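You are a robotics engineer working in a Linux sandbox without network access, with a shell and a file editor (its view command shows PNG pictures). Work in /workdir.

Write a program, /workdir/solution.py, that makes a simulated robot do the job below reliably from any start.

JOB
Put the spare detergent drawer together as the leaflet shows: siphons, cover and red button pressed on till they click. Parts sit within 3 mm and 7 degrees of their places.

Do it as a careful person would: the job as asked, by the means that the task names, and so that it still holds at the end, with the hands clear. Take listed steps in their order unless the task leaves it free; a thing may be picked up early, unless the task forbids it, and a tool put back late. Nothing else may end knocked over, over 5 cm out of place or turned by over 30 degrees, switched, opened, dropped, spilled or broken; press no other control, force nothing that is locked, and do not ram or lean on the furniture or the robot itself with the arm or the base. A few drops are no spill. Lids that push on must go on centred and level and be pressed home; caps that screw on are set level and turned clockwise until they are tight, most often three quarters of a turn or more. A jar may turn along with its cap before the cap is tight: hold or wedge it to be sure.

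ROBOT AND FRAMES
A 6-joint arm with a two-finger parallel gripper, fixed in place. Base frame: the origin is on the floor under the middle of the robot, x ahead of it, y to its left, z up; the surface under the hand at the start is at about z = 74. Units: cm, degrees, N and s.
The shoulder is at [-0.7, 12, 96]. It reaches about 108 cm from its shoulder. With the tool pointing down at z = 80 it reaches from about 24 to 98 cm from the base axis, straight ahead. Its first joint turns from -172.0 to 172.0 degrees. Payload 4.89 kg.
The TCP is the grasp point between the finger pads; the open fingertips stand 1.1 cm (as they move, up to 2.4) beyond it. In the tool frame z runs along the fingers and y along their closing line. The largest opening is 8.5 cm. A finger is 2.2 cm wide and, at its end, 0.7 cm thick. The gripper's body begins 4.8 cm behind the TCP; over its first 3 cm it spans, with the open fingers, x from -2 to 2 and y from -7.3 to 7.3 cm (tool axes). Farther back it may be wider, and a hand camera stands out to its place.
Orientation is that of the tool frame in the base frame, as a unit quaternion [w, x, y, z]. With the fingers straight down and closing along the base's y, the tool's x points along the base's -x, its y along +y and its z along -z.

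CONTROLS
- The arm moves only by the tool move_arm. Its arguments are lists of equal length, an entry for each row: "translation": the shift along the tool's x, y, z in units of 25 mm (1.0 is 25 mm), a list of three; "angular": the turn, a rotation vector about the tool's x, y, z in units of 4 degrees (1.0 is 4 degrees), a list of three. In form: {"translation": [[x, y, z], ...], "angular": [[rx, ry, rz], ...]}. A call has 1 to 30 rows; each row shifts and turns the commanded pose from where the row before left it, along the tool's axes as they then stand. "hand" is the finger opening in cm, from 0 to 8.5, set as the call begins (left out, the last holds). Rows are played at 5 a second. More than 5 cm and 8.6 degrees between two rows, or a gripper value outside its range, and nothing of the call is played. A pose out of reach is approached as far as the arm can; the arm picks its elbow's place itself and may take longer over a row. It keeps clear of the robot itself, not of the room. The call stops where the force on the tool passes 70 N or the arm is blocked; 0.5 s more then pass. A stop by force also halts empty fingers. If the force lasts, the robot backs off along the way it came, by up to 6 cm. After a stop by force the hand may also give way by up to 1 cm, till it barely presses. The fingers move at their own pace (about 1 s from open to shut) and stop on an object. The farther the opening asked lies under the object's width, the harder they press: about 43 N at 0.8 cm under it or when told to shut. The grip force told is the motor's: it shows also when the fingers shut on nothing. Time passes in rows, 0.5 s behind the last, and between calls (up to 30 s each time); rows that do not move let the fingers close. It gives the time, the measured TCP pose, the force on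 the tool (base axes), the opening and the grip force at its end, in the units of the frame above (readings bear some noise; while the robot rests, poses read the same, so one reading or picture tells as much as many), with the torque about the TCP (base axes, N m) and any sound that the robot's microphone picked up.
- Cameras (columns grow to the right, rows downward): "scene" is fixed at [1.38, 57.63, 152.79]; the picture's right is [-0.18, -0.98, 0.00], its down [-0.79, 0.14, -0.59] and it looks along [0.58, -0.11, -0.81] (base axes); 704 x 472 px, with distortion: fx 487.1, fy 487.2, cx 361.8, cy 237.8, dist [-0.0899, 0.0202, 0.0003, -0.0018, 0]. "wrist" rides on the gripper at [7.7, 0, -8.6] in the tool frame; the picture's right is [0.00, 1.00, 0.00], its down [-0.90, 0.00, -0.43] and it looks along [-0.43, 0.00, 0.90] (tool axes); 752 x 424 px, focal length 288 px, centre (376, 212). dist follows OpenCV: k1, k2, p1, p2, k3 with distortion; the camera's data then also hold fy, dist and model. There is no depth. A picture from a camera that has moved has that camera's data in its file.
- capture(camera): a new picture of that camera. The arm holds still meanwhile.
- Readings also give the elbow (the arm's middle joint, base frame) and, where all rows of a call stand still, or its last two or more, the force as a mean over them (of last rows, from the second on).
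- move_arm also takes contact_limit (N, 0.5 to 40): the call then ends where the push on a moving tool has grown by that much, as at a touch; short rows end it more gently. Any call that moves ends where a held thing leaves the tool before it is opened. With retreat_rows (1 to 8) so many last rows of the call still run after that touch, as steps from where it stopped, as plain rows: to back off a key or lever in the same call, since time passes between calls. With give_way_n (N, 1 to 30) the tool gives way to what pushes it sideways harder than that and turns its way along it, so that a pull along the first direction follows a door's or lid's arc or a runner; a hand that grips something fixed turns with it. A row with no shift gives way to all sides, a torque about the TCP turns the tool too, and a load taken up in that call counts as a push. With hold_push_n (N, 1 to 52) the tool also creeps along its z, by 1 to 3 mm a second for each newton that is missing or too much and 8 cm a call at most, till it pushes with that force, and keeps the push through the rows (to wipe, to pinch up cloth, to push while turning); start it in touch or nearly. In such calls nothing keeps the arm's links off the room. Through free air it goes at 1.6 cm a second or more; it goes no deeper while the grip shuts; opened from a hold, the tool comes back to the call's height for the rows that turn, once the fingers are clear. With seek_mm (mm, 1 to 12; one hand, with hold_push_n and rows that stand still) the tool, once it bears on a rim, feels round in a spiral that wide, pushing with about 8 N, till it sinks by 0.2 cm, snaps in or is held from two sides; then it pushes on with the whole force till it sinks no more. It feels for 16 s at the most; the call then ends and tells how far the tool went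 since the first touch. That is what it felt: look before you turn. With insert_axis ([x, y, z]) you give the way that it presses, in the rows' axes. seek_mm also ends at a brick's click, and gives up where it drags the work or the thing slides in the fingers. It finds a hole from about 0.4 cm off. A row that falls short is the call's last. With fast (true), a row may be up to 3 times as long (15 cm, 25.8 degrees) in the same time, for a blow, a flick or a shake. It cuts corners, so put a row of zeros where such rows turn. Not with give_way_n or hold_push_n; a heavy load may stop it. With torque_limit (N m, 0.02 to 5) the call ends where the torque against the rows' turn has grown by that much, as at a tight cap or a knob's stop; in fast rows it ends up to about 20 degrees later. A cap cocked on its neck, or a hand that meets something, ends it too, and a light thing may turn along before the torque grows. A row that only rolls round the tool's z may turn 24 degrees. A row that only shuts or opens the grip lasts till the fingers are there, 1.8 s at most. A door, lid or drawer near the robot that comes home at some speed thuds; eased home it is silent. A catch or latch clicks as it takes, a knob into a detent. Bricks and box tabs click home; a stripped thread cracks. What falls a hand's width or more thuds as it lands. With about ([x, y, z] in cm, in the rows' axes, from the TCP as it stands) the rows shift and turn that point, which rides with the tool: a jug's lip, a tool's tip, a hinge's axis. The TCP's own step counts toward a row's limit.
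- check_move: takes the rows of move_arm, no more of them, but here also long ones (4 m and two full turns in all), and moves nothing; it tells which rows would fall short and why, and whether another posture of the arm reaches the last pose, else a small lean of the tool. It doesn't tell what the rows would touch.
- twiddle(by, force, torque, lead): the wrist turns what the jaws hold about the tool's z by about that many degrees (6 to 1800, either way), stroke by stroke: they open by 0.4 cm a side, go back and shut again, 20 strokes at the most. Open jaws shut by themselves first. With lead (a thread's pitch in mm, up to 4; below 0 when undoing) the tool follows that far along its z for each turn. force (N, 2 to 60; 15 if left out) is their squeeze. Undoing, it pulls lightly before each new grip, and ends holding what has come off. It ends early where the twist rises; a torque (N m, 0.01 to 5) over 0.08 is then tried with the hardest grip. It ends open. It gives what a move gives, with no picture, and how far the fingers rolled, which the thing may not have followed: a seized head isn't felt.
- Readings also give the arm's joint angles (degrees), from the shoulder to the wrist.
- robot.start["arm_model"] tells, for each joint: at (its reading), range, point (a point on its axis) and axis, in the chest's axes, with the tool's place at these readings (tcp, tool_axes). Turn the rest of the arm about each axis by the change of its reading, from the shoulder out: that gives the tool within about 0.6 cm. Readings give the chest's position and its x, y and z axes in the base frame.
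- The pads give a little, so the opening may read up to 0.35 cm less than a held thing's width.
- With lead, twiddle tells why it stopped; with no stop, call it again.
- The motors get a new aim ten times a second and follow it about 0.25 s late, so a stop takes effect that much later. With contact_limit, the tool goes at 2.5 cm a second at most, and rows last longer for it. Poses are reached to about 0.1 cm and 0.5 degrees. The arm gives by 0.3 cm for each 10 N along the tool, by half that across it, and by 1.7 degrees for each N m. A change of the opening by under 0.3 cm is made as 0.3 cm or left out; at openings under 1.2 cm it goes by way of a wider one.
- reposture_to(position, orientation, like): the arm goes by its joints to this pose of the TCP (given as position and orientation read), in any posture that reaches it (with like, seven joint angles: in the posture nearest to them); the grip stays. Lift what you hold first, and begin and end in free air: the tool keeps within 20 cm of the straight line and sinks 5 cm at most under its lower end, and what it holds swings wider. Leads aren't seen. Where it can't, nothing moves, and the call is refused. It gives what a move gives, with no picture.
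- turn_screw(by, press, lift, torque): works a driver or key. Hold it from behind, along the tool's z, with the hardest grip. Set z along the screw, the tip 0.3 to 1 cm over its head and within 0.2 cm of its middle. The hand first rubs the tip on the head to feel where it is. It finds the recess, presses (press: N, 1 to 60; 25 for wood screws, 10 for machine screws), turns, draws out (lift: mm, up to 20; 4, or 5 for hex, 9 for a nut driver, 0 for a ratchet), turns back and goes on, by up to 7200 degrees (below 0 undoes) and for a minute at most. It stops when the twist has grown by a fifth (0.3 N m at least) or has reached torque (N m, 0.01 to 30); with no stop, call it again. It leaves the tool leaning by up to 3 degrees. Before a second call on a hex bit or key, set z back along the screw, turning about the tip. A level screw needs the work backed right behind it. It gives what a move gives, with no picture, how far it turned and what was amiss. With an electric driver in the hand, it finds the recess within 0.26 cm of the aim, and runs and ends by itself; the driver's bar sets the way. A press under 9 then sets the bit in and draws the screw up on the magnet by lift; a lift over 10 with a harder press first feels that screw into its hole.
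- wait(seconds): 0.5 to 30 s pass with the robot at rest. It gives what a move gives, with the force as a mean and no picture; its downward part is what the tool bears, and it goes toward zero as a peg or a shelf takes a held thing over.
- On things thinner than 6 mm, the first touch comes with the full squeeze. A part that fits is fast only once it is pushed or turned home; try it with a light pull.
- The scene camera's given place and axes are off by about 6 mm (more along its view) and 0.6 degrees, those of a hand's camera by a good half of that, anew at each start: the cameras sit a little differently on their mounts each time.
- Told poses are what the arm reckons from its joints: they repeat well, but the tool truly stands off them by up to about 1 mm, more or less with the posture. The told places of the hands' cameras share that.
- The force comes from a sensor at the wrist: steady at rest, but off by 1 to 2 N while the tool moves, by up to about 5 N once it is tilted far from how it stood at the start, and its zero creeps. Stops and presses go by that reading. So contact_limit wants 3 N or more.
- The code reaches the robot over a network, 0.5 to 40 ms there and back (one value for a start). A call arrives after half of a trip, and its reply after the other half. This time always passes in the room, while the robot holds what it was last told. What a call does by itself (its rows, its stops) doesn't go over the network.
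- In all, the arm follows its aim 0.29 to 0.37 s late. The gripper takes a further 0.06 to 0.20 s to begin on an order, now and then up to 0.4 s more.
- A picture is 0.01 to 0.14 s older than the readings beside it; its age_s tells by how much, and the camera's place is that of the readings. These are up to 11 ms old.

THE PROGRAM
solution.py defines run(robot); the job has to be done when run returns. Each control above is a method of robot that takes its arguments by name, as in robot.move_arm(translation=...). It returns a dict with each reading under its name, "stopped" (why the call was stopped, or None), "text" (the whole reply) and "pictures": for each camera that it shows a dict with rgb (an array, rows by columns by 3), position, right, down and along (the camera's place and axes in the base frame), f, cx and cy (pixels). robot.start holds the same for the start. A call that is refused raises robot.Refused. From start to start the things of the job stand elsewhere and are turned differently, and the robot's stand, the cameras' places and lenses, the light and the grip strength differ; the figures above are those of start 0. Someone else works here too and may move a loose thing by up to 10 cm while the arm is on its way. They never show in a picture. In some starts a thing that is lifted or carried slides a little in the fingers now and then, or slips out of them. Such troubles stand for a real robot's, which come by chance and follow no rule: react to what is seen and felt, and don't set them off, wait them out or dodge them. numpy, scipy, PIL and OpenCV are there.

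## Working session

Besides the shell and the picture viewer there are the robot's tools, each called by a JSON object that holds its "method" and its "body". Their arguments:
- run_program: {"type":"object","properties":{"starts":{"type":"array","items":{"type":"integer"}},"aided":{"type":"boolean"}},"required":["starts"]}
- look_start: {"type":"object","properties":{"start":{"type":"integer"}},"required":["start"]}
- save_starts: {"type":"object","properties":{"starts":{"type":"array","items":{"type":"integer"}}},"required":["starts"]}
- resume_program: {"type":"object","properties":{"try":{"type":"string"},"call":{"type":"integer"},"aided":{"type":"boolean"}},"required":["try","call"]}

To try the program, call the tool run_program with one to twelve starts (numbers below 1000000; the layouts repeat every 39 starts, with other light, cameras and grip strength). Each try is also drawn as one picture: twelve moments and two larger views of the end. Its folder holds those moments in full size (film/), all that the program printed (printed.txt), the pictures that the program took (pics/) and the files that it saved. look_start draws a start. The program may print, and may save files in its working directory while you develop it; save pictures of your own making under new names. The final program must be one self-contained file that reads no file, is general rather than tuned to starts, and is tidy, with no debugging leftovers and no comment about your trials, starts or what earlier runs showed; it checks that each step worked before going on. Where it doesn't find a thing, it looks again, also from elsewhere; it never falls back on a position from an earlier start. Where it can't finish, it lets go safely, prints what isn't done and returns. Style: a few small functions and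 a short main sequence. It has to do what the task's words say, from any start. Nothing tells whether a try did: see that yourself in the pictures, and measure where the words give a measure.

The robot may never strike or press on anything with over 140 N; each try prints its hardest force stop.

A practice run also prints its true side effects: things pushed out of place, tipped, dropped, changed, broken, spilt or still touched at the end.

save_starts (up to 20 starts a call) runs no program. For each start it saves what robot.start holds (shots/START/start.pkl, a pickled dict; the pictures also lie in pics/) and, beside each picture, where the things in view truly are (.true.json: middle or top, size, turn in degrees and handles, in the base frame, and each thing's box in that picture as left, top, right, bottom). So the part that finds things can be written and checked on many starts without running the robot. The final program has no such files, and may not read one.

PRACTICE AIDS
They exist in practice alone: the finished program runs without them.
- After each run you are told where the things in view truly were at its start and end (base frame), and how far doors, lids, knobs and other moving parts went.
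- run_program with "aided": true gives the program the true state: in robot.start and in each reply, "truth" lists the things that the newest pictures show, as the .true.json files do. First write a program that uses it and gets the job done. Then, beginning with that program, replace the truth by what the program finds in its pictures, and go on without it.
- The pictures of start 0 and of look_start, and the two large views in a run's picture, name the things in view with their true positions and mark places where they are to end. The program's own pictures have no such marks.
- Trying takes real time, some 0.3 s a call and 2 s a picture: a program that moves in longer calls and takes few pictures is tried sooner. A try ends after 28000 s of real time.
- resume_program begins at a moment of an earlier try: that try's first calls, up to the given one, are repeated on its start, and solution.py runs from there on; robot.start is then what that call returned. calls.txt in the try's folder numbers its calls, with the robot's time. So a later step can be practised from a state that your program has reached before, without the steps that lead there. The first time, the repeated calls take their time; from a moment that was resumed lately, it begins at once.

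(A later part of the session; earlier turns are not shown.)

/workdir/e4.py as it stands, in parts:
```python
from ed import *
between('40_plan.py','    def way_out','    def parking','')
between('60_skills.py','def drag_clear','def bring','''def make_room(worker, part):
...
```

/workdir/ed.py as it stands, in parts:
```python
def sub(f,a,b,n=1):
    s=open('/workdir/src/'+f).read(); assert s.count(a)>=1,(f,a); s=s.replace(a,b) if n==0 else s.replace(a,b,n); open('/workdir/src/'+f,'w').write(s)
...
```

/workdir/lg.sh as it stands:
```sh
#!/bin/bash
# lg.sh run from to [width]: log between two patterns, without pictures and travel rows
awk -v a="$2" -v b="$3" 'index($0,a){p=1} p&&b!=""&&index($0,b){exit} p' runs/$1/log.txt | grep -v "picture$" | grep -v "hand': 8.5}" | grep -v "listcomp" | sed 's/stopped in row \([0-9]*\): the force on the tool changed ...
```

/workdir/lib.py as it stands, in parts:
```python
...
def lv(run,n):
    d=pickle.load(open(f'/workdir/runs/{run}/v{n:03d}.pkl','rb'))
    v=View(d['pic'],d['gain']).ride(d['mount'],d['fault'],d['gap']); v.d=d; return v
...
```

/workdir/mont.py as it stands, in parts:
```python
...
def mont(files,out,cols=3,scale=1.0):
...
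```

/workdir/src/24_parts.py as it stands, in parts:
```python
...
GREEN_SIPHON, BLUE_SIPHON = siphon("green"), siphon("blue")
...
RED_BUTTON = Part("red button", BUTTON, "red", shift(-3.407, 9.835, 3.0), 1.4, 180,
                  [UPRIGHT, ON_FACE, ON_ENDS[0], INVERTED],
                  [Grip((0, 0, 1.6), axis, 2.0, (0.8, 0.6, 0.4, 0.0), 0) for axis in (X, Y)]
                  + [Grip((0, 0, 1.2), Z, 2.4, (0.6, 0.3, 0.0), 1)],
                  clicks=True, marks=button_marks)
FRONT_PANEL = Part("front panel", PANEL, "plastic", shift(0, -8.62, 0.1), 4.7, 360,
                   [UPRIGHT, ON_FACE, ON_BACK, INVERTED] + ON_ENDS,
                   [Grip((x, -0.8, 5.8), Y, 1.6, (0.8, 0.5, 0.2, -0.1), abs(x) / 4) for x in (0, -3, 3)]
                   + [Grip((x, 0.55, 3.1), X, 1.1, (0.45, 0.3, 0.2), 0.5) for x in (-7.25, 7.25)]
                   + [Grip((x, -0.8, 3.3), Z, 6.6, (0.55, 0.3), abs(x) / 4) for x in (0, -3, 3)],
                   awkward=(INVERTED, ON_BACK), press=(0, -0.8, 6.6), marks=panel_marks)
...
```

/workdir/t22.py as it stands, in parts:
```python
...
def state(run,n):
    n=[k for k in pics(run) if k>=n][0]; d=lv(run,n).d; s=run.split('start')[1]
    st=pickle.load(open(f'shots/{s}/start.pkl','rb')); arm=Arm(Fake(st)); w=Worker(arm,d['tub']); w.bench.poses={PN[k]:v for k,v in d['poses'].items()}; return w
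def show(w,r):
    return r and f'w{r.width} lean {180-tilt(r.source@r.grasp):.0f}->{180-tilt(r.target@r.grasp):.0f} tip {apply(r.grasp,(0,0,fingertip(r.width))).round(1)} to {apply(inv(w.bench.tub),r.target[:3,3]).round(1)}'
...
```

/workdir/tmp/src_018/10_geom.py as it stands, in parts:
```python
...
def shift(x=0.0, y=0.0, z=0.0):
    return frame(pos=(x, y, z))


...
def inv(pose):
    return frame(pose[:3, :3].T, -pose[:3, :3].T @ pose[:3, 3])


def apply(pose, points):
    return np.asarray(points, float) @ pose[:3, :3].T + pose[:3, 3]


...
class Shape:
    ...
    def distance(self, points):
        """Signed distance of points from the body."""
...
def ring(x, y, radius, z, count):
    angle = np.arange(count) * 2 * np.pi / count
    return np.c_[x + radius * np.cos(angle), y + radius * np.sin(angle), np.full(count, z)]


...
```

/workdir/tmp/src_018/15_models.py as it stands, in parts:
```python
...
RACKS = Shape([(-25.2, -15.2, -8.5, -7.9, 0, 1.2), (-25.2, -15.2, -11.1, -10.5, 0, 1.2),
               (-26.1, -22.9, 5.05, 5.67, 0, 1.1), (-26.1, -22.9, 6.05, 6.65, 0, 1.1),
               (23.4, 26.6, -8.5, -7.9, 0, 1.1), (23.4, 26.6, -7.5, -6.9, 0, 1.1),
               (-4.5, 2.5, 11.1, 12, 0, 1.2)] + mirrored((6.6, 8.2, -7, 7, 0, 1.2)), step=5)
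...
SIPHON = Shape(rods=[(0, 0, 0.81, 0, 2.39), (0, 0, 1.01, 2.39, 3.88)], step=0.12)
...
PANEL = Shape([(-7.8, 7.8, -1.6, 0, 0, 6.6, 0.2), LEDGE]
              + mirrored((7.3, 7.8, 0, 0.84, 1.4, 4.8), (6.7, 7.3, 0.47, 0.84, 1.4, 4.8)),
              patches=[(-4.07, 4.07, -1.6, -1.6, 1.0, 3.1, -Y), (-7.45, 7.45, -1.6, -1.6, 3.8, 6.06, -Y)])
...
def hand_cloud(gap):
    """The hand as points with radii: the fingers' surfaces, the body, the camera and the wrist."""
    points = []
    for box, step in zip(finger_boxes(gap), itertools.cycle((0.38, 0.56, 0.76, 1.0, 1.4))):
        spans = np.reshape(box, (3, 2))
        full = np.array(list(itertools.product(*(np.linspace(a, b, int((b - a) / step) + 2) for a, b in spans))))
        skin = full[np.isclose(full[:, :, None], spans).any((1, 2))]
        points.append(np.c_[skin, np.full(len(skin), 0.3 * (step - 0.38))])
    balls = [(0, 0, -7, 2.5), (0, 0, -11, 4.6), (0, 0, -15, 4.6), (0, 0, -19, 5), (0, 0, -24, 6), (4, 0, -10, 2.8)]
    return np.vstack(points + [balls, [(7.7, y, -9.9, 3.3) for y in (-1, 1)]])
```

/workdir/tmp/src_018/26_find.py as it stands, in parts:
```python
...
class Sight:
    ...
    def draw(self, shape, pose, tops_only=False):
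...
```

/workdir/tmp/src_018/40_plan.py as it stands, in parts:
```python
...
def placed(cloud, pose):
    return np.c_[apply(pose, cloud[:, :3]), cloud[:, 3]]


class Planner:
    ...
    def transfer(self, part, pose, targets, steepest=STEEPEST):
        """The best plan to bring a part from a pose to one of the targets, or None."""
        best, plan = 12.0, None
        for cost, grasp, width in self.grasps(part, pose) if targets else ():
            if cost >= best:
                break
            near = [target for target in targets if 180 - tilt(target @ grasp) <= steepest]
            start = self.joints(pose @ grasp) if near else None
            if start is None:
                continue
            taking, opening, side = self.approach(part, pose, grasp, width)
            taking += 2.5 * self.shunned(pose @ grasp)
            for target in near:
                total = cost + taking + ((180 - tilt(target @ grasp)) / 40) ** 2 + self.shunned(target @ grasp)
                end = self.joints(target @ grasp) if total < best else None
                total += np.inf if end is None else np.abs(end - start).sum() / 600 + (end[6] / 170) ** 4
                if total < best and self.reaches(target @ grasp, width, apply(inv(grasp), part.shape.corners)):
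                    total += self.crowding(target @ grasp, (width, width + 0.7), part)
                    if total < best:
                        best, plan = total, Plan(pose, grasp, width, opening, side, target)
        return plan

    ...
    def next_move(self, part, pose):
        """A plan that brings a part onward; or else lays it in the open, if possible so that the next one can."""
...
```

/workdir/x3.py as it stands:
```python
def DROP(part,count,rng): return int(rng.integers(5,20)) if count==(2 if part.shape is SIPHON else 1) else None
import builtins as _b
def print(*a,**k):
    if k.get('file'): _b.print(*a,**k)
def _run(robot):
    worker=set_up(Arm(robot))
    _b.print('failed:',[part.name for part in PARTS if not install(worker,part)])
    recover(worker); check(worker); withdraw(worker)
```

{"method": "run_program", "body": {"starts": [31,32,34,35,36,37,38,26,39,40,41,68], "aided": true}}

```text
start 31: the program ran to its end; ended at 759 s after 360 calls; force stops 0; side effects: none; picture: runs/019_start31/film.png
truly, at the start (base frame, cm): teal liquid gate middle [46.0, 75.0, 78.0], turned -45.0 degrees; grey powder grille middle [71.5, 30.5, 78.0], turned -45.0 degrees; yellow gel insert middle [52.7, 66.5, 78.0], turned 8.0 degrees; drawer front panel middle [37.3, 55.2, 78.4], turned 130.0 degrees; blue siphon middle [54.2, 73.9, 76.0], turned -75.0 degrees; green siphon middle [65.5, 29.5, 76.0], turned -81.0 degrees; pale blue siphon cover middle [74.2, 40.5, 76.3], turned -48.0 degrees; red release button middle [85.1, 37.2, 76.3], turned -91.0 degrees
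truly, at the end (base frame, cm): teal liquid gate middle [59.5, 58.8, 78.4], turned -45.0 degrees; grey powder grille middle [65.6, 55.7, 78.4], turned -45.0 degrees; yellow gel insert middle [52.6, 51.8, 78.4], turned -45.0 degrees; drawer front panel middle [52.9, 47.2, 78.5], turned -45.0 degrees; blue siphon middle [57.6, 47.7, 77.5], turned -106.0 degrees; green siphon middle [61.9, 52.0, 77.5], turned -107.0 degrees; pale blue siphon cover middle [59.7, 49.8, 80.4], turned -45.0 degrees; red release button middle [63.7, 62.9, 79.3], turned -45.0 degrees; detergent drawer tub middle [60.1, 54.4, 77.4], turned -45.0 degrees; drawer work board middle [58.3, 52.7, 75.1], turned -45.0 degrees; drawer leaflet middle [76.3, 72.5, 87.3], turned -43.0 degrees
siphon cover: stopped in row 7: the held thing left the tool; the commanded pose is now the measured one; trying again
front panel: stopped in row 5: the held thing left the tool; the commanded pose is now the measured one; trying again
The drawer is put together.

start 32: the program ran to its end; ended at 747 s after 359 calls; force stops 0; side effects: none; picture: runs/019_start32/film.png
truly, at the start (base frame, cm): teal liquid gate middle [46.0, 75.0, 78.0], turned -45.0 degrees; grey powder grille middle [71.5, 30.5, 78.0], turned -45.0 degrees; yellow gel insert middle [43.1, 67.5, 78.0], turned -92.0 degrees; drawer front panel middle [38.5, 61.1, 78.4], turned -45.0 degrees; blue siphon middle [53.2, 71.6, 76.0], turned 43.0 degrees; green siphon middle [36.9, 49.9, 74.9], turned 2.0 degrees; pale blue siphon cover middle [73.2, 44.2, 76.3], turned -45.0 degrees; red release button middle [88.3, 40.1, 76.3], turned -82.0 degrees
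truly, at the end (base frame, cm): teal liquid gate middle [59.6, 58.8, 78.4], turned -46.0 degrees; grey powder grille middle [65.7, 55.7, 78.4], turned -45.0 degrees; yellow gel insert middle [52.6, 51.8, 78.4], turned -45.0 degrees; drawer front panel middle [52.9, 47.2, 78.5], turned -45.0 degrees; blue siphon middle [57.6, 47.7, 77.5], turned -173.0 degrees; green siphon middle [61.9, 52.0, 77.5], turned 135.0 degrees; pale blue siphon cover middle [59.7, 49.8, 80.4], turned -45.0 degrees; red release button middle [63.7, 62.9, 79.3], turned -45.0 degrees; detergent drawer tub middle [60.1, 54.4, 77.4], turned -45.0 degrees; drawer work board middle [58.3, 52.7, 75.1], turned -45.0 degrees; drawer leaflet middle [81.9, 67.1, 87.3], turned -48.0 degrees
The drawer is put together.

start 34: the program ran to its end; ended at 746 s after 340 calls; force stops 0; side effects: none; picture: runs/019_start34/film.png
truly, at the start (base frame, cm): teal liquid gate middle [53.1, 75.0, 78.0], turned -45.0 degrees; grey powder grille middle [78.6, 30.5, 78.0], turned -45.0 degrees; yellow gel insert middle [56.6, 67.0, 78.0], turned 123.0 degrees; drawer front panel middle [50.2, 49.4, 78.4], turned 130.0 degrees; blue siphon middle [65.9, 67.6, 76.0], turned 51.0 degrees; green siphon middle [59.5, 33.3, 74.9], turned 163.0 degrees; pale blue siphon cover middle [85.3, 42.5, 76.3], turned 141.0 degrees; red release button middle [86.2, 31.5, 76.3], turned 0.0 degrees
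truly, at the end (base frame, cm): teal liquid gate middle [66.7, 58.8, 78.4], turned -45.0 degrees; grey powder grille middle [72.8, 55.7, 78.4], turned -45.0 degrees; yellow gel insert middle [59.7, 51.8, 78.4], turned 135.0 degrees; drawer front panel middle [60.0, 47.2, 78.5], turned -45.0 degrees; blue siphon middle [64.6, 47.7, 77.5], turned -120.0 degrees; green siphon middle [69.0, 52.0, 77.5], turned -178.0 degrees; pale blue siphon cover middle [66.8, 49.8, 80.4], turned 135.0 degrees; red release button middle [70.8, 62.8, 79.3], turned -46.0 degrees; detergent drawer tub middle [67.2, 54.4, 77.4], turned -45.0 degrees; drawer work board middle [65.4, 52.7, 75.1], turned -45.0 degrees; drawer leaflet middle [79.1, 78.3, 87.3], turned -41.0 degrees
The drawer is put together.

start 35: the program ran to its end; ended at 811 s after 362 calls; force stops 0; side effects: none; picture: runs/019_start35/film.png
truly, at the start (base frame, cm): teal liquid gate middle [56.6, 64.4, 78.0], turned -45.0 degrees; grey powder grille middle [82.1, 19.9, 78.0], turned -45.0 degrees; yellow gel insert middle [62.9, 58.7, 78.0], turned -45.0 degrees; drawer front panel middle [45.9, 46.7, 78.4], turned -24.0 degrees; blue siphon middle [52.4, 55.2, 76.0], turned 64.0 degrees; green siphon middle [69.6, 26.1, 76.0], turned -73.0 degrees; pale blue siphon cover middle [83.8, 33.6, 76.3], turned -45.0 degrees; red release button middle [74.0, 29.3, 76.3], turned 60.0 degrees
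truly, at the end (base frame, cm): teal liquid gate middle [70.1, 48.1, 78.4], turned -45.0 degrees; grey powder grille middle [76.2, 45.1, 78.4], turned -45.0 degrees; yellow gel insert middle [63.2, 41.2, 78.4], turned -45.0 degrees; drawer front panel middle [63.5, 36.5, 78.5], turned -45.0 degrees; blue siphon middle [68.2, 37.0, 77.5], turned -120.0 degrees; green siphon middle [72.5, 41.3, 77.5], turned 89.0 degrees; pale blue siphon cover middle [70.3, 39.1, 80.4], turned -45.0 degrees; red release button middle [74.3, 52.2, 79.3], turned 135.0 degrees; detergent drawer tub middle [70.7, 43.8, 77.4], turned -45.0 degrees; drawer work board middle [68.9, 42.1, 75.1], turned -45.0 degrees; drawer leaflet middle [90.3, 60.7, 87.3], turned -46.0 degrees
blue siphon: the fingers met something over the blue siphon; trying again
blue siphon: the fingers met something over the blue siphon; trying again
blue siphon: the fingers met something over the blue siphon; trying again
The drawer is put together.

start 36: the program ran to its end; ended at 680 s after 318 calls; force stops 0; side effects: none; picture: runs/019_start36/film.png
truly, at the start (base frame, cm): teal liquid gate middle [53.1, 68.0, 78.0], turned -45.0 degrees; grey powder grille middle [78.6, 23.4, 78.0], turned -45.0 degrees; yellow gel insert middle [61.2, 59.9, 78.0], turned -28.0 degrees; drawer front panel middle [47.7, 47.3, 78.4], turned -138.0 degrees; blue siphon middle [56.9, 54.4, 76.0], turned -147.0 degrees; green siphon middle [59.2, 27.2, 74.9], turned 22.0 degrees; pale blue siphon cover middle [78.6, 36.5, 76.3], turned -174.0 degrees; red release button middle [83.4, 27.7, 76.3], turned -89.0 degrees; detergent drawer tub middle [67.1, 47.3, 77.4], turned -45.0 degrees;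 drawer work board middle [65.4, 45.6, 75.1], turned -45.0 degrees
truly, at the end (base frame, cm): teal liquid gate middle [66.7, 51.7, 78.4], turned -45.0 degrees; grey powder grille middle [72.7, 48.6, 78.4], turned -45.0 degrees; yellow gel insert middle [59.8, 44.7, 78.4], turned -45.0 degrees; drawer front panel middle [60.0, 40.2, 78.5], turned -45.0 degrees; blue siphon middle [64.7, 40.6, 77.5], turned 122.0 degrees; green siphon middle [69.0, 44.9, 77.5], turned 104.0 degrees; pale blue siphon cover middle [66.9, 42.7, 80.4], turned 135.0 degrees; red release button middle [70.9, 55.8, 79.3], turned -46.0 degrees; detergent drawer tub middle [67.2, 47.3, 77.4], turned -45.0 degrees; drawer work board middle [65.4, 45.6, 75.1], turned -45.0 degrees; drawer leaflet middle [86.2, 62.9, 87.3], turned -46.0 degrees
The drawer is put together.

start 37: the program ran to its end; ended at 727 s after 334 calls; force stops 0; side effects: none; picture: runs/019_start37/film.png
truly, at the start (base frame, cm): teal liquid gate middle [53.1, 68.0, 78.0], turned -45.0 degrees; grey powder grille middle [78.6, 23.4, 78.0], turned -45.0 degrees; yellow gel insert middle [54.9, 55.0, 78.0], turned 27.0 degrees; drawer front panel middle [36.1, 47.4, 75.8], turned -72.0 degrees; blue siphon middle [63.5, 65.0, 76.0], turned -126.0 degrees; green siphon middle [50.2, 38.3, 74.9], turned -129.0 degrees; pale blue siphon cover middle [79.5, 38.1, 76.3], turned -49.0 degrees; red release button middle [85.9, 29.8, 76.3], turned -39.0 degrees
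truly, at the end (base frame, cm): teal liquid gate middle [66.7, 51.7, 78.4], turned -45.0 degrees; grey powder grille middle [72.7, 48.6, 78.4], turned -45.0 degrees; yellow gel insert middle [59.7, 44.7, 78.4], turned -45.0 degrees; drawer front panel middle [59.9, 40.1, 78.5], turned -45.0 degrees; blue siphon middle [64.7, 40.5, 77.5], turned 62.0 degrees; green siphon middle [69.0, 44.9, 77.5], turned -88.0 degrees; pale blue siphon cover middle [66.8, 42.7, 80.4], turned -45.0 degrees; red release button middle [70.8, 55.8, 79.3], turned -45.0 degrees; detergent drawer tub middle [67.1, 47.3, 77.4], turned -45.0 degrees; drawer work board middle [65.4, 45.6, 75.1], turned -45.0 degrees; drawer leaflet middle [78.5, 69.4, 87.3], turned -44.0 degrees
The drawer is put together.

start 38: the program ran to its end; ended at 685 s after 327 calls; force stops 0; side effects: none; picture: runs/019_start38/film.png
truly, at the start (base frame, cm): teal liquid gate middle [56.6, 57.4, 78.0], turned -45.0 degrees; grey powder grille middle [82.1, 12.8, 78.0], turned -45.0 degrees; yellow gel insert middle [61.4, 49.7, 78.0], turned 73.0 degrees; drawer front panel middle [39.9, 43.7, 77.3], turned -51.0 degrees; blue siphon middle [55.9, 44.0, 76.0], turned -29.0 degrees; green siphon middle [72.8, 7.1, 74.9], turned -126.0 degrees; pale blue siphon cover middle [85.8, 30.7, 76.3], turned -139.0 degrees; red release button middle [89.3, 14.8, 76.3], turned 115.0 degrees
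truly, at the end (base frame, cm): teal liquid gate middle [70.2, 41.2, 78.4], turned -45.0 degrees; grey powder grille middle [76.2, 38.1, 78.4], turned -45.0 degrees; yellow gel insert middle [63.2, 34.2, 78.4], turned -46.0 degrees; drawer front panel middle [63.5, 29.6, 78.5], turned -45.0 degrees; blue siphon middle [68.1, 30.0, 77.5], turned -60.0 degrees; green siphon middle [72.4, 34.3, 77.5], turned -88.0 degrees; pale blue siphon cover middle [70.3, 32.2, 80.4], turned -45.0 degrees; red release button middle [74.3, 45.2, 79.3], turned 135.0 degrees; detergent drawer tub middle [70.6, 36.8, 77.4], turned -45.0 degrees; drawer work board middle [68.9, 35.0, 75.1], turned -45.0 degrees; drawer leaflet middle [87.5, 54.6, 87.3], turned -41.0 degrees
yellow insert: stopped in row 6: the held thing left the tool; the commanded pose is now the measured one; trying again
The drawer is put together.

start 26: the program ran to its end; ended at 741 s after 353 calls; force stops 0; side effects: none; picture: runs/019_start26/film.png
truly, at the start (base frame, cm): teal liquid gate middle [53.0, 74.9, 78.0], turned -45.0 degrees; grey powder grille middle [78.6, 30.5, 78.0], turned -45.0 degrees; yellow gel insert middle [54.4, 61.0, 78.0], turned -18.0 degrees; drawer front panel middle [39.2, 52.8, 78.0], turned 51.0 degrees; blue siphon middle [67.6, 68.6, 76.0], turned -159.0 degrees; green siphon middle [56.8, 45.6, 76.0], turned 137.0 degrees; pale blue siphon cover middle [78.1, 43.1, 76.3], turned 145.0 degrees; red release button middle [86.4, 40.3, 76.3], turned -90.0 degrees
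truly, at the end (base frame, cm): teal liquid gate middle [66.7, 58.8, 78.4], turned -45.0 degrees; grey powder grille middle [72.7, 55.7, 78.4], turned -45.0 degrees; yellow gel insert middle [59.6, 51.8, 78.4], turned -45.0 degrees; drawer front panel middle [59.9, 47.1, 78.5], turned -45.0 degrees; blue siphon middle [64.6, 47.6, 77.5], turned -29.0 degrees; green siphon middle [68.9, 51.9, 77.5], turned 179.0 degrees; pale blue siphon cover middle [66.8, 49.8, 80.4], turned 135.0 degrees; red release button middle [70.8, 62.8, 79.3], turned -45.0 degrees; detergent drawer tub middle [67.1, 54.4, 77.4], turned -45.0 degrees; drawer work board middle [65.4, 52.7, 75.1], turned -45.0 degrees; drawer leaflet middle [85.7, 70.9, 87.3], turned -46.0 degrees
The drawer is put together.

start 39: the program ran to its end; ended at 629 s after 301 calls; force stops 0; side effects: none; picture: runs/019_start39/film.png
truly, at the start (base frame, cm): teal liquid gate middle [42.5, 71.5, 78.0], turned -45.0 degrees; grey powder grille middle [68.0, 26.9, 78.0], turned -45.0 degrees; yellow gel insert middle [40.7, 64.1, 78.0], turned -138.0 degrees; drawer front panel middle [29.5, 48.6, 77.9], turned -168.0 degrees; blue siphon middle [43.5, 59.0, 77.0], turned -45.0 degrees; green siphon middle [48.6, 32.1, 74.9], turned 5.0 degrees; pale blue siphon cover middle [67.3, 39.7, 76.3], turned 63.0 degrees; red release button middle [81.0, 41.7, 76.3], turned -73.0 degrees
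truly, at the end (base frame, cm): teal liquid gate middle [56.0, 55.2, 78.4], turned -45.0 degrees; grey powder grille middle [62.1, 52.1, 78.4], turned -45.0 degrees; yellow gel insert middle [49.0, 48.2, 78.4], turned 135.0 degrees; drawer front panel middle [49.3, 43.7, 78.5], turned -45.0 degrees; blue siphon middle [54.0, 44.1, 77.5], turned -119.0 degrees; green siphon middle [58.3, 48.4, 77.5], turned 23.0 degrees; pale blue siphon cover middle [56.2, 46.2, 80.4], turned 135.0 degrees; red release button middle [60.1, 59.3, 79.3], turned -45.0 degrees; detergent drawer tub middle [56.5, 50.9, 77.4], turned -45.0 degrees; drawer work board middle [54.8, 49.1, 75.1], turned -45.0 degrees; drawer leaflet middle [73.4, 69.2, 87.3], turned -50.0 degrees
The drawer is put together.

start 40: the program ran to its end; ended at 708 s after 332 calls; force stops 0; side effects: none; picture: runs/019_start40/film.png
truly, at the start (base frame, cm): teal liquid gate middle [49.6, 57.3, 78.0], turned -45.0 degrees; grey powder grille middle [75.0, 12.8, 78.0], turned -45.0 degrees; yellow gel insert middle [57.9, 48.3, 78.0], turned 108.0 degrees; drawer front panel middle [37.5, 33.6, 77.3], turned 129.0 degrees; blue siphon middle [48.4, 46.9, 76.0], turned -176.0 degrees; green siphon middle [64.8, 15.7, 76.0], turned 19.0 degrees; pale blue siphon cover middle [69.9, 24.0, 76.3], turned 123.0 degrees; red release button middle [80.8, 20.2, 76.3], turned -162.0 degrees
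truly, at the end (base frame, cm): teal liquid gate middle [63.2, 41.1, 78.4], turned -45.0 degrees; grey powder grille middle [69.2, 38.0, 78.4], turned -45.0 degrees; yellow gel insert middle [56.2, 34.1, 78.4], turned 135.0 degrees; drawer front panel middle [56.3, 29.6, 78.5], turned -45.0 degrees; blue siphon middle [61.1, 30.0, 77.5], turned -170.0 degrees; green siphon middle [65.4, 34.3, 77.5], turned -169.0 degrees; pale blue siphon cover middle [63.2, 32.1, 80.4], turned 135.0 degrees; red release button middle [67.3, 45.2, 79.3], turned 135.0 degrees; detergent drawer tub middle [63.6, 36.7, 77.4], turned -45.0 degrees; drawer work board middle [61.9, 35.0, 75.1], turned -45.0 degrees; drawer leaflet middle [82.5, 52.7, 87.3], turned -40.0 degrees
The drawer is put together.

start 41: the program ran to its end; ended at 858 s after 401 calls; force stops 0; side effects: none; picture: runs/019_start41/film.png
truly, at the start (base frame, cm): teal liquid gate middle [46.0, 68.0, 78.0], turned -45.0 degrees; grey powder grille middle [71.5, 23.4, 78.0], turned -45.0 degrees; yellow gel insert middle [54.4, 63.8, 78.0], turned 114.0 degrees; drawer front panel middle [28.3, 47.8, 75.2], turned 148.0 degrees; blue siphon middle [46.3, 62.8, 76.0], turned 15.0 degrees; green siphon middle [50.2, 36.3, 76.0], turned 38.0 degrees; pale blue siphon cover middle [73.2, 37.1, 76.3], turned -45.0 degrees; red release button middle [92.3, 31.2, 75.0], turned -118.0 degrees; detergent drawer tub middle [60.1, 47.3, 77.4], turned -45.0 degrees; drawer work board middle [58.3, 45.6, 75.1], turned -45.0 degrees
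truly, at the end (base frame, cm): teal liquid gate middle [59.6, 51.6, 78.4], turned -45.0 degrees; grey powder grille middle [65.6, 48.6, 78.4], turned -45.0 degrees; yellow gel insert middle [52.6, 44.6, 78.4], turned 135.0 degrees; drawer front panel middle [52.8, 40.1, 78.5], turned -45.0 degrees; blue siphon middle [57.6, 40.5, 77.5], turned 76.0 degrees; green siphon middle [61.9, 44.8, 77.5], turned 170.0 degrees; pale blue siphon cover middle [59.7, 42.7, 80.4], turned -45.0 degrees; red release button middle [63.7, 55.7, 79.3], turned 135.0 degrees; detergent drawer tub middle [60.1, 47.3, 77.4], turned -45.0 degrees; drawer work board middle [58.3, 45.6, 75.1], turned -45.0 degrees; drawer leaflet middle [74.9, 66.2, 87.3], turned -44.0 degrees
The drawer is put together.

start 68: the program ran to its end; ended at 789 s after 374 calls; force stops 0; side effects: none; picture: runs/019_start68/film.png
truly, at the start (base frame, cm): teal liquid gate middle [53.1, 75.0, 78.0], turned -45.0 degrees; grey powder grille middle [78.6, 30.5, 78.0], turned -45.0 degrees; yellow gel insert middle [62.9, 67.2, 78.0], turned 82.0 degrees; drawer front panel middle [42.7, 49.9, 75.9], turned -11.0 degrees; blue siphon middle [56.3, 64.6, 76.0], turned 140.0 degrees; green siphon middle [62.6, 37.2, 75.9], turned 130.0 degrees; pale blue siphon cover middle [83.5, 42.5, 76.3], turned 51.0 degrees; red release button middle [68.4, 41.3, 76.3], turned -91.0 degrees; drawer work board middle [65.4, 52.7, 75.1], turned -45.0 degrees; detergent drawer tub middle [67.1, 54.4, 77.4], turned -45.0 degrees
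truly, at the end (base frame, cm): teal liquid gate middle [66.7, 58.8, 78.4], turned -45.0 degrees; grey powder grille middle [72.7, 55.7, 78.4], turned -45.0 degrees; yellow gel insert middle [59.7, 51.8, 78.4], turned 134.0 degrees; drawer front panel middle [60.0, 47.2, 78.5], turned -45.0 degrees; blue siphon middle [64.6, 47.7, 77.5], turned -180.0 degrees; green siphon middle [69.0, 52.0, 77.5], turned -150.0 degrees; pale blue siphon cover middle [66.8, 49.8, 80.4], turned 135.0 degrees; red release button middle [70.8, 62.8, 79.3], turned -45.0 degrees; detergent drawer tub middle [67.2, 54.4, 77.4], turned -45.0 degrees; drawer work board middle [65.4, 52.7, 75.1], turned -45.0 degrees; drawer leaflet middle [86.2, 71.1, 87.3], turned -48.0 degrees
red button: the red button has moved; trying again
The drawer is put together.
```

```bash
cd /workdir && python sm.py 019; ./lg.sh 019_start35 "INSTALL blue" "PUT_DOWN" 190 | head -50; ./lg.sh 019_start68 "INSTALL red" "INSERT" 190 | head -30
```

```text
019_start26 setup: green@28:KdKdKIp* blue@95:KdKdKIp* grey@165:KI cover@194:KIp* teal@224:KI red@254:KIp* front@285:KIs yello@316:KI end 353
019_start31 setup: green@28:KdKIp* blue@76:KdKdKIp* grey@144:KI cover@174:K[185 DROP]KIp* teal@214:KI red@244:KIp* front@278:K[292 DROP]KI yello@326:KI end 360
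019_start32 setup: green@28:KdKIp* blue@78:KdKdKIp* grey@149:KI cover@178:KIp* teal@205:KI red@235:KdKIp* front@289:KI yello@322:KI end 359
019_start34 setup: green@28:KdKIp* blue@77:KdKdKIp* grey@147:KI cover@183:KIp* teal@211:KI red@241:KIp* front@274:KI yello@306:KI end 340
019_start35 setup: green@28:KdKIp* blue@79:K[89 fingers met something over b]...KdKdKIp* grey@178:KI cover@207:KIp* teal@235:KI red@263:KIp* front@296:KI yello@327:KI end 362
019_start36 setup: green@28:KdKIp* blue@75:KdKIp* grey@123:KI cover@159:KIp* teal@189:KI red@219:KIp* front@252:KI yello@282:KI end 318
019_start37 setup: green@28:KdKIp* blue@77:KdKIp* grey@126:KI cover@154:KIp* teal@183:KI red@213:KIp* front@246:KdKIs yello@298:KI end 334
019_start38 setup: green@28:KdKIp* blue@76:KdKIp* grey@126:KI cover@156:KIp* teal@185:KI red@215:KIp* front@249:KIs yello@280:KI[291 DROP]KI end 327
019_start39 setup: green@34:KdKIp* blue@82:KIp* grey@112:KI cover@141:KIp* teal@170:KI red@199:KIp* front@232:KIs yello@263:KI end 301
019_start40 setup: green@28:KdKIp* blue@79:KdKdKIp* grey@147:KI cover@175:KIp* teal@203:KI red@230:KIp* front@264:KIs yello@296:KI end 332
019_start41 setup: green@28:KdKIp* blue@77:KdKIp* grey@127:KI cover@156:KIp* teal@183:KI red@211:KdKdKIp* front@289:KdKdKIs yello@364:KI end 401
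019_start68 setup: green@28:KdKIp* blue@78:KdKdKIp* grey@147:KI cover@176:KIp* teal@206:KI red@232:K[242 red button has moved]KIp* front@281:KdKI yello@337:KI end 374
INSTALL blue siphon
   #80 t196 2r {} -> [ 3.06  0.76 10.25] tilt 0.1 F[-0. -0. -1.] gap 0.00/34  
  locate blue siphon 0.84 [-21.25  -3.67   0.98] tilt 85.5 yaw 18 vs truth [ 0.08 -0.01  0.05] tilt 86
  plan blue siphon None
  plan blue siphon w2.0 open 3.4 lean 41->45 tip [0.   0.28 2.18] side [ 0. -0.  1.] to [ 14.   -25.    -1.09]
PICK blue siphon
   #85 t214 19r h3.4 -> [-20.71  -5.4    9.43] tilt 40.9 F[-2. -0.  1.] gap 3.43/0  
   #86 t216 3r cl8 -> [-20.72  -5.41   7.07] tilt 40.9 F[-3. -1.  1.] gap 3.43/0  
  fit[pick] blue siphon share 0.85 moved [-0.03 -0.   -0.06] [-0.1  0.4  0. ] vs truth [0.1  0.06 0.04] tilt 86
   #88 t218 4r {} -> [-20.71  -5.31   6.56] tilt 41.3 F[-2. -1.  1.] gap 3.43/0  
   #89 t220 7r cl7 -> [-20.69  -5.32   3.82] tilt 41.1 F[-2. -1.  1.] gap 3.43/0 touch r7
TROUBLE the fingers met something over the blue siphon
   #90 t222 6r {} -> [-20.68  -5.23  10.41] tilt 41.1 F[-3. -1.  0.] gap 3.43/0  
  locate blue siphon 0.83 [-21.24  -3.65   0.89] tilt 86.0 yaw 18 vs truth [ 0.11 -0.01 -0.04] tilt 86
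  plan blue siphon None
  plan blue siphon w2.0 open 3.4 lean 41->45 tip [0.   0.28 2.18] side [0. 0. 1.] to [ 14.   -25.    -1.09]
PICK blue siphon
   #95 t243 16r h3.4 -> [-20.59  -5.3    9.37] tilt 40.9 F[-3. -1.  1.] gap 3.43/0  
   #96 t245 3r cl8 -> [-20.67  -5.39   7.01] tilt 40.9 F[-3. -1.  1.] gap 3.43/0  
  fit[pick] blue siphon share 0.85 moved [-0.04  0.   -0.06] [-0.2 -0.1 -0. ] vs truth [ 0.09  0.07 -0.04] tilt 86
   #98 t246 4r {} -> [-20.81  -5.34   6.52] tilt 40.9 F[-3. -1.  1.] gap 3.43/0  
   #99 t248 8r cl7 -> [-20.69  -5.28   3.75] tilt 40.7 F[-3. -1.  1.] gap 3.43/0 touch r8
TROUBLE the fingers met something over the blue siphon
   #100 t250 6r {} -> [-20.71  -5.3   10.38] tilt 40.9 F[-2. -1.  0.] gap 3.43/0  
  locate blue siphon 0.83 [-21.27  -3.64   0.91] tilt 87.2 yaw 18 vs truth [ 0.1   0.03 -0.02] tilt 86
  plan blue siphon None
  plan blue siphon w2.0 open 3.4 lean 41->45 tip [0.   0.28 2.18] side [ 0. -0.  1.] to [ 14.   -25.    -1.09]
PICK blue siphon
   #105 t270 16r h3.4 -> [-20.66  -5.37   9.39] tilt 41.2 F[-3. -0.  1.] gap 3.43/0  
   #106 t271 3r cl8 -> [-20.66  -5.36   7.  ] tilt 41.1 F[-2. -1.  1.] gap 3.43/0  
  fit[pick] blue siphon share 0.82 moved [-0.03 -0.   -0.03] [-0.1  0.4  0. ] vs truth [ 0.1   0.06 -0.02] tilt 86
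   #108 t273 4r {} -> [-20.77  -5.3    6.56] tilt 40.6 F[-2. -1.  1.] gap 3.43/0  
   #109 t275 8r cl7 -> [-20.67  -5.3    3.68] tilt 40.3 F[-3. -1.  4.] gap 3.43/0 touch r8
TROUBLE the fingers met something over the blue siphon
   #110 t277 6r {} -> [-20.67  -5.33  10.37] tilt 40.6 F[-2. -1. -1.] gap 3.43/0  
  locate blue siphon 0.83 [-21.24  -3.64   0.91] tilt 85.4 yaw 18 vs truth [ 0.12  0.01 -0.02] tilt 86
  plan blue siphon None
  plan blue siphon None
  plan blue siphon None
  plan blue siphon w2.0 open 3.4 lean 4->4 tip [ 0.   -0.65  3.1 ] side [0. 0. 1.] to [ 14.5  -23.13  -0.25]
  plan blue siphon None
  plan blue siphon w2.0 open 3.4 lean 41->45 tip [ 0.   -0.07  2.25] side [ 0. -0.  1.] to [ 14.   -25.    -1.09]
PICK blue siphon
   #115 t303 27r h3.4 -> [-20.9   -4.52   9.08] tilt 3.8 F[-0. -0.  0.] gap 3.43/0  
   #116 t305 3r cl8 -> [-20.94  -4.59   6.8 ] tilt 4.4 F[-0. -1.  1.] gap 3.43/0  
  fit[pick] blue siphon share 0.83 moved [-0.06 -0.01  0.01] [-0.1  0.3  0. ] vs truth [ 0.07  0.03 -0.03] tilt 86
   #118 t306 4r {} -> [-20.96  -4.64   6.18] tilt 3.9 F[-0. -1.  0.] gap 3.43/0  
   #119 t308 7r cl7 -> [-20.91  -4.72   2.76] tilt 3.9 F[-1. -0.  0.] gap 3.43/0  
   #120 t310 1r h1.0 -> [-20.91  -4.72   2.77] tilt 3.9 F[-1. -0.  1.] gap 1.91/37  
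   #121 t312 7r {} -> [-20.96  -4.7   10.73] tilt 3.9 F[-0. -0. -0.] gap 1.91/37  
INSTALL red button
  locate red button 0.86 [10.15 -7.08  1.24] tilt 0.3 yaw 134 vs truth [-0.02  0.02  0.06] tilt 0
  plan red button w2.0 open 3.4 lean 0->0 tip [0.  0.  1.6] side [ 0. -0.  1.] to [-3.41  9.84  3.15]
PICK red button
   #240 t501 21r h3.4 -> [10.07 -7.12  8.94] tilt 0.2 F[0. 0. 0.] gap 3.40/0  
   #241 t502 2r cl8 -> [10.18 -7.06  8.02] tilt 0.2 F[-0. -0.  1.] gap 3.40/0  
  fit[pick] red button share 0.00 moved [-0.01 -0.   -0.  ] [-0.  0.  0.] vs truth [-5.92 -0.89  0.06] tilt 0
TROUBLE the red button has moved
   #243 t503 3r {} -> [10.14 -7.09 10.11] tilt 0.2 F[ 0.  0. -0.] gap 3.40/0  
  locate red button 0.00 None
  locate red button 0.88 [14.53 -1.14  1.23] tilt 0.7 yaw 126 vs truth [0.08 0.02 0.05] tilt 0
  locate red button 0.89 [14.52 -1.18  1.28] tilt 0.7 yaw 126 vs truth [ 0.04 -0.01  0.1 ] tilt 0
  plan red button w2.0 open 3.4 lean 0->0 tip [0.  0.  0.8] side [-0. -0.  1.] to [-3.41  9.84  3.15]
PICK red button
   #257 t540 14r h3.4 -> [14.48 -1.13  8.87] tilt 0.2 F[-0. -0. -0.] gap 3.35/0  
   #258 t542 3r cl8 -> [14.54 -1.21  7.35] tilt 0.2 F[-0. -0.  0.] gap 3.35/0  
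  fit[pick] red button share 0.89 moved [-0.01  0.01  0.  ] [-0.3 -0.  -0.9] vs truth [ 0.03 -0.01  0.1 ] tilt 0
   #260 t543 4r {} -> [14.53 -1.15  6.7 ] tilt 0.6 F[0. 0. 0.] gap 3.35/0  
   #261 t545 7r cl7 -> [14.48 -1.18  3.33] tilt 0.5 F[-0.  0.  1.] gap 3.35/0  
   #262 t546 1r h1.0 -> [14.48 -1.18  3.34] tilt 0.5 F[ 0. -0.  1.] gap 2.00/39  
   #263 t548 7r {} -> [14.44 -1.18 11.06] tilt 0.5 F[-0. -0.  0.] gap 2.00/39  
```

View /workdir/runs/019_start35/film.png

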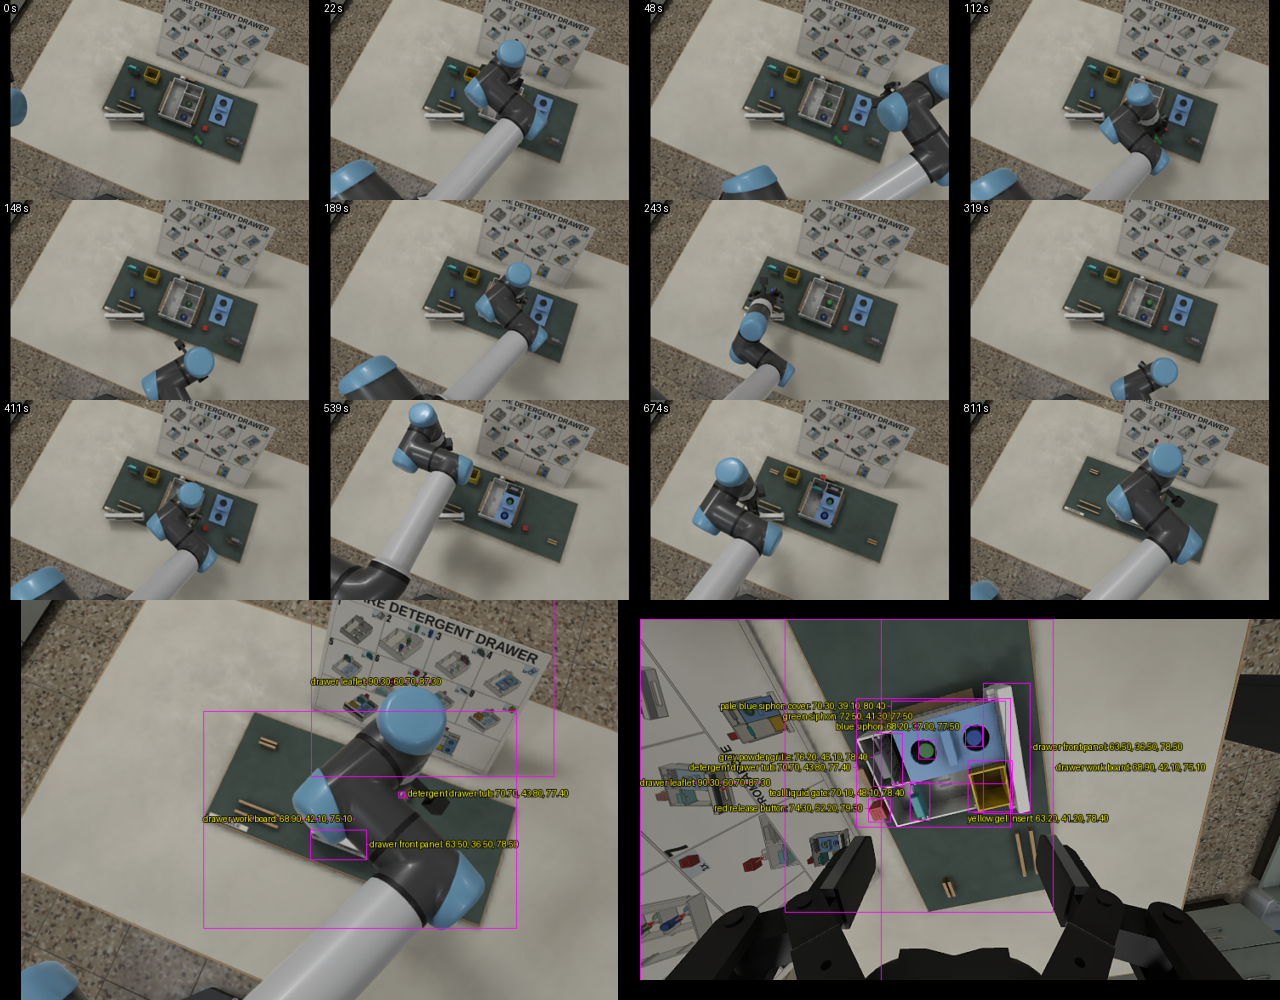

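```bash
cd /workdir && cat > t34.py <<'E'
from t22 import *
w=state('019_start35',87); v=lv('019_start35',87); tool=v.d['tool']; tub=w.bench.tub
tool=shift(z=3.75-7.07)@tool
for p,x in w.bench.poses.items():
    c=placed(hand_cloud(3.4),tool); d=p.shape.distance(apply(inv(x),c[:,:3]))-c[:,3]; i=d.argmin()
    print(p.name,apply(inv(tub)@x,p.shape.middle).round(1),round(d[i],2),hand_cloud(3.4)[i].round(1))
pts=apply(inv(tool)@w.bench.poses[FRONT_PANEL],PANEL.skin)
for z in range(-14,-2): 
    q=pts[(abs(pts[:,2]-z)<0.5)&(abs(pts[:,1])<3)]
    if len(q): print(z,q[np.abs(q[:,0]).argmin()].round(1))
c=placed(hand_cloud(3.4),tool); print('racks',(RACKS.distance(apply(inv(tub),c[:,:3]))-c[:,3]).min())
cv2.imwrite('tmp/a.png',draw(v,[(PANEL,w.bench.poses[FRONT_PANEL]),(SIPHON,w.bench.poses[BLUE_SIPHON])]))
E
python t34.py; ls runs/019_start35/film
```

```text
blue siphon [-21.3  -3.7   1. ] 0.68 [-1.1  1.7  2.3  0. ]
siphon cover [16.5  3.3  1.3] 26.71 [-2.   6.4 -3.5  0.3]
teal gate [-24.5   5.8   3.1] 8.49 [1.1 2.4 2.3 0. ]
red button [12.6 -6.7  1.3] 24.53 [-2.   6.4 -6.2  0.3]
yellow insert [-16.    6.3   3. ] 6.4 [1.1 2.4 2.3 0. ]
grey grille [25.  -7.6  3. ] 34.21 [-2.   6.4 -9.   0.3]
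front panel [-19.6 -14.2   3.3] 0.95 [  0.    0.  -11.    4.6]
green siphon [3.  0.8 2.4] 16.94 [-0.7  6.4 -3.5  0.3]
-9 [-5.5  2.9 -8.5]
-8 [-4.3  2.  -7.5]
-7 [-4.3  2.8 -7.5]
-6 [-5.3 -2.8 -6.2]
-5 [-8.2  2.5 -5.4]
-4 [-9.1  2.5 -4.4]
-3 [-8.6  2.2 -2.5]
racks 1.7515961453018127
00_0s.png
01_22s.png
02_48s.png
03_112s.png
04_148s.png
05_189s.png
06_243s.png
07_319s.png
08_411s.png
09_539s.png
10_674s.png
11_811s.png
```

```bash
cd /workdir && cat >> t34.py <<'E'
for x in np.arange(-7.8,7.9,1.3): print(apply(inv(tool)@w.bench.poses[FRONT_PANEL],(x,0,6.6)).round(1),apply(inv(tool)@w.bench.poses[FRONT_PANEL],(x,-1.6,6.6)).round(1))
ims=[cv2.imread(f'runs/019_start35/film/{n}.png') for n in ('06_243s','04_148s')]
mont([cv2.resize(ims[0][130:330,200:420],None,fx=4,fy=4),cv2.resize(ims[1][270:470,330:550],None,fx=4,fy=4)],'tmp/a.png',2,1)
E
python t34.py | tail -13
```

```text
[-4.7 -9.4 -8. ] [-5.9 -9.3 -9. ]
[-4.7 -8.1 -7.9] [-5.9 -8.  -9. ]
[-4.6 -6.8 -7.9] [-5.8 -6.7 -8.9]
[-4.6 -5.5 -7.8] [-5.8 -5.4 -8.9]
[-4.5 -4.2 -7.8] [-5.7 -4.1 -8.8]
[-4.5 -2.9 -7.7] [-5.7 -2.8 -8.8]
[-4.4 -1.6 -7.7] [-5.6 -1.6 -8.7]
[-4.4 -0.3 -7.6] [-5.6 -0.3 -8.6]
[-4.3  1.  -7.5] [-5.5  1.  -8.6]
[-4.3  2.3 -7.5] [-5.5  2.3 -8.5]
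[-4.2  3.6 -7.4] [-5.5  3.6 -8.5]
[-4.2  4.8 -7.4] [-5.4  4.9 -8.4]
[-4.1  6.1 -7.3] [-5.4  6.2 -8.4]
```

View /workdir/tmp/a.png

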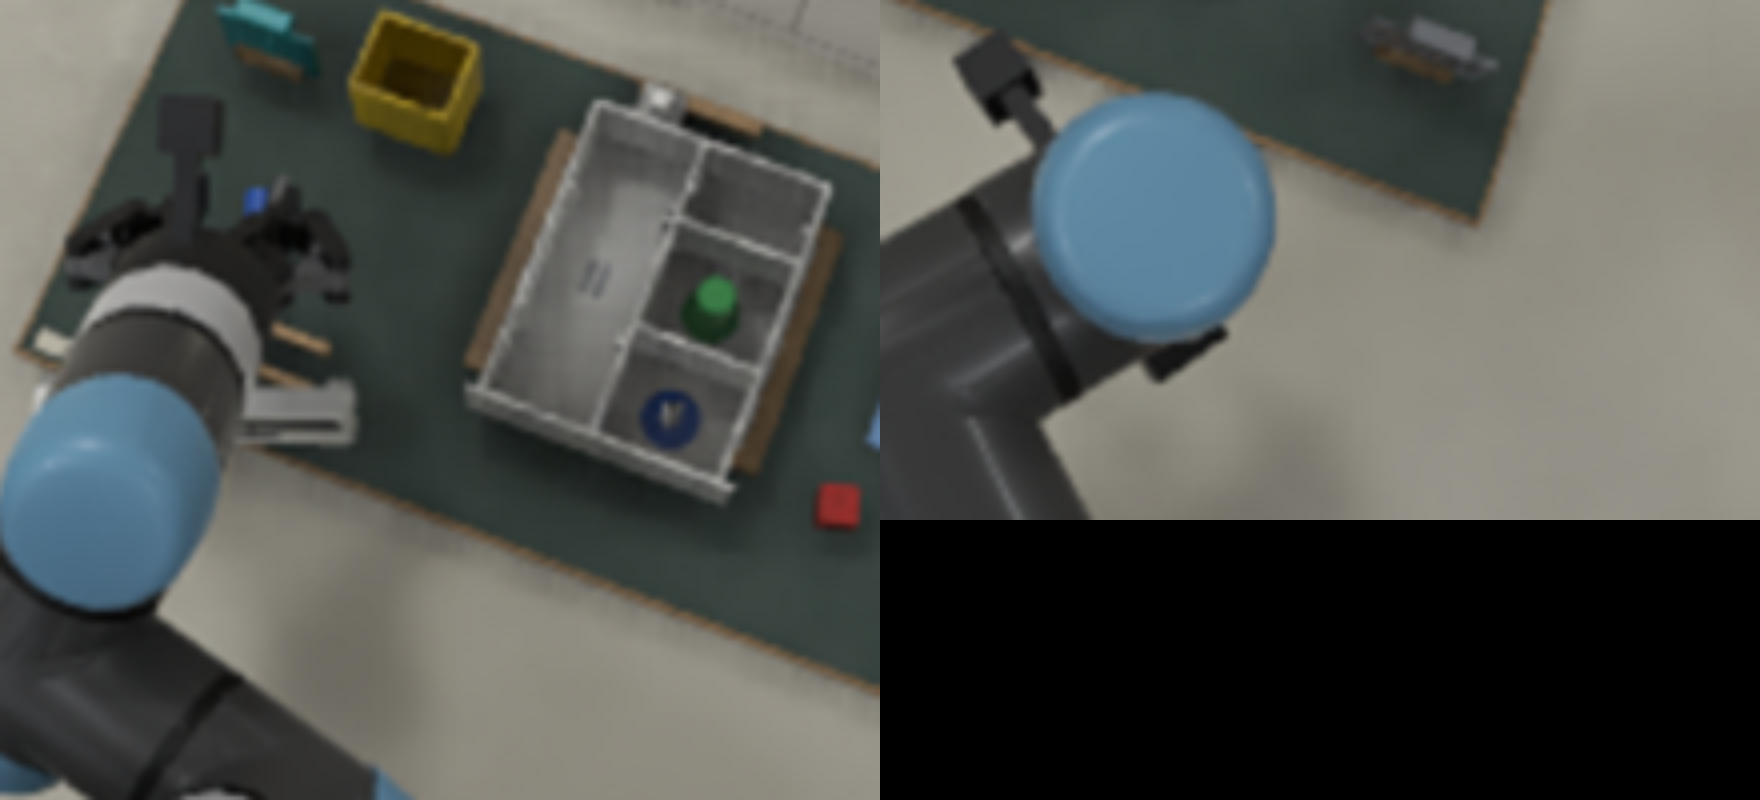

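```bash
cd /workdir && python - <<'E'
from ed import *
sub('15_models.py','''    balls = [(0, 0, -7, 2.5), (0, 0, -11, 4.6), (0, 0, -15, 4.6), (0, 0, -19, 5), (0, 0, -24, 6), (4, 0, -10, 2.8)]
    return np.vstack(points + [balls, [(7.7, y, -9.9, 3.3) for y in (-1, 1)]])''','''    body = [(0, 0, -7, 2.5), (0, 0, -19, 5), (0, 0, -24, 6)] + [(0, 0, z, 4.6) for z in (-11, -13, -15)]
    collar = [(*point, 1.2) for point in ring(0, 0, 3.4, -8.5, 16)]
    camera = [(4, 0, -10, 2.8), (7.7, -1, -9.9, 3.3), (7.7, 1, -9.9, 3.3)]
    return np.vstack(points + [body, collar, camera])''')
sub('40_plan.py','taking += 2.5 * self.shunned','taking += 4 * self.shunned')
E
python - <<'E'
from t22 import *
import time
for run,n,part in (('019_start35',84,BLUE_SIPHON),('019_start41',218,RED_BUTTON),('019_start41',297,FRONT_PANEL),('018_start25',292,FRONT_PANEL),('018_start17',82,BLUE_SIPHON),('019_start26',33,GREEN_SIPHON)):
    w=state(run,n); t=time.time(); p=w.planner.next_move(part,w.bench.poses[part]); print(run,show(w,p),round(time.time()-t,1))
E
python build.py dev.py inject.py x3.py
```

```text
019_start35 w2.0 lean 4->4 tip [ 0.  -0.6  3.1] to [ 14.5 -23.1  -0.3] 9.9Traceback (most recent call last):
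  File "<stdin>", line 4, in <module>
  File "/workdir/t22.py", line 4, in state
    st=pickle.load(open(f'shots/{s}/start.pkl','rb')); arm=Arm(Fake(st)); w=Worker(arm,d['tub']); w.bench.poses={PN[k]:v for k,v in d['poses'].items()}; return w
                   ~~~~^^^^^^^^^^^^^^^^^^^^^^^^^^^^^
FileNotFoundError: [Errno 2] No such file or directory: 'shots/41/start.pkl'
```

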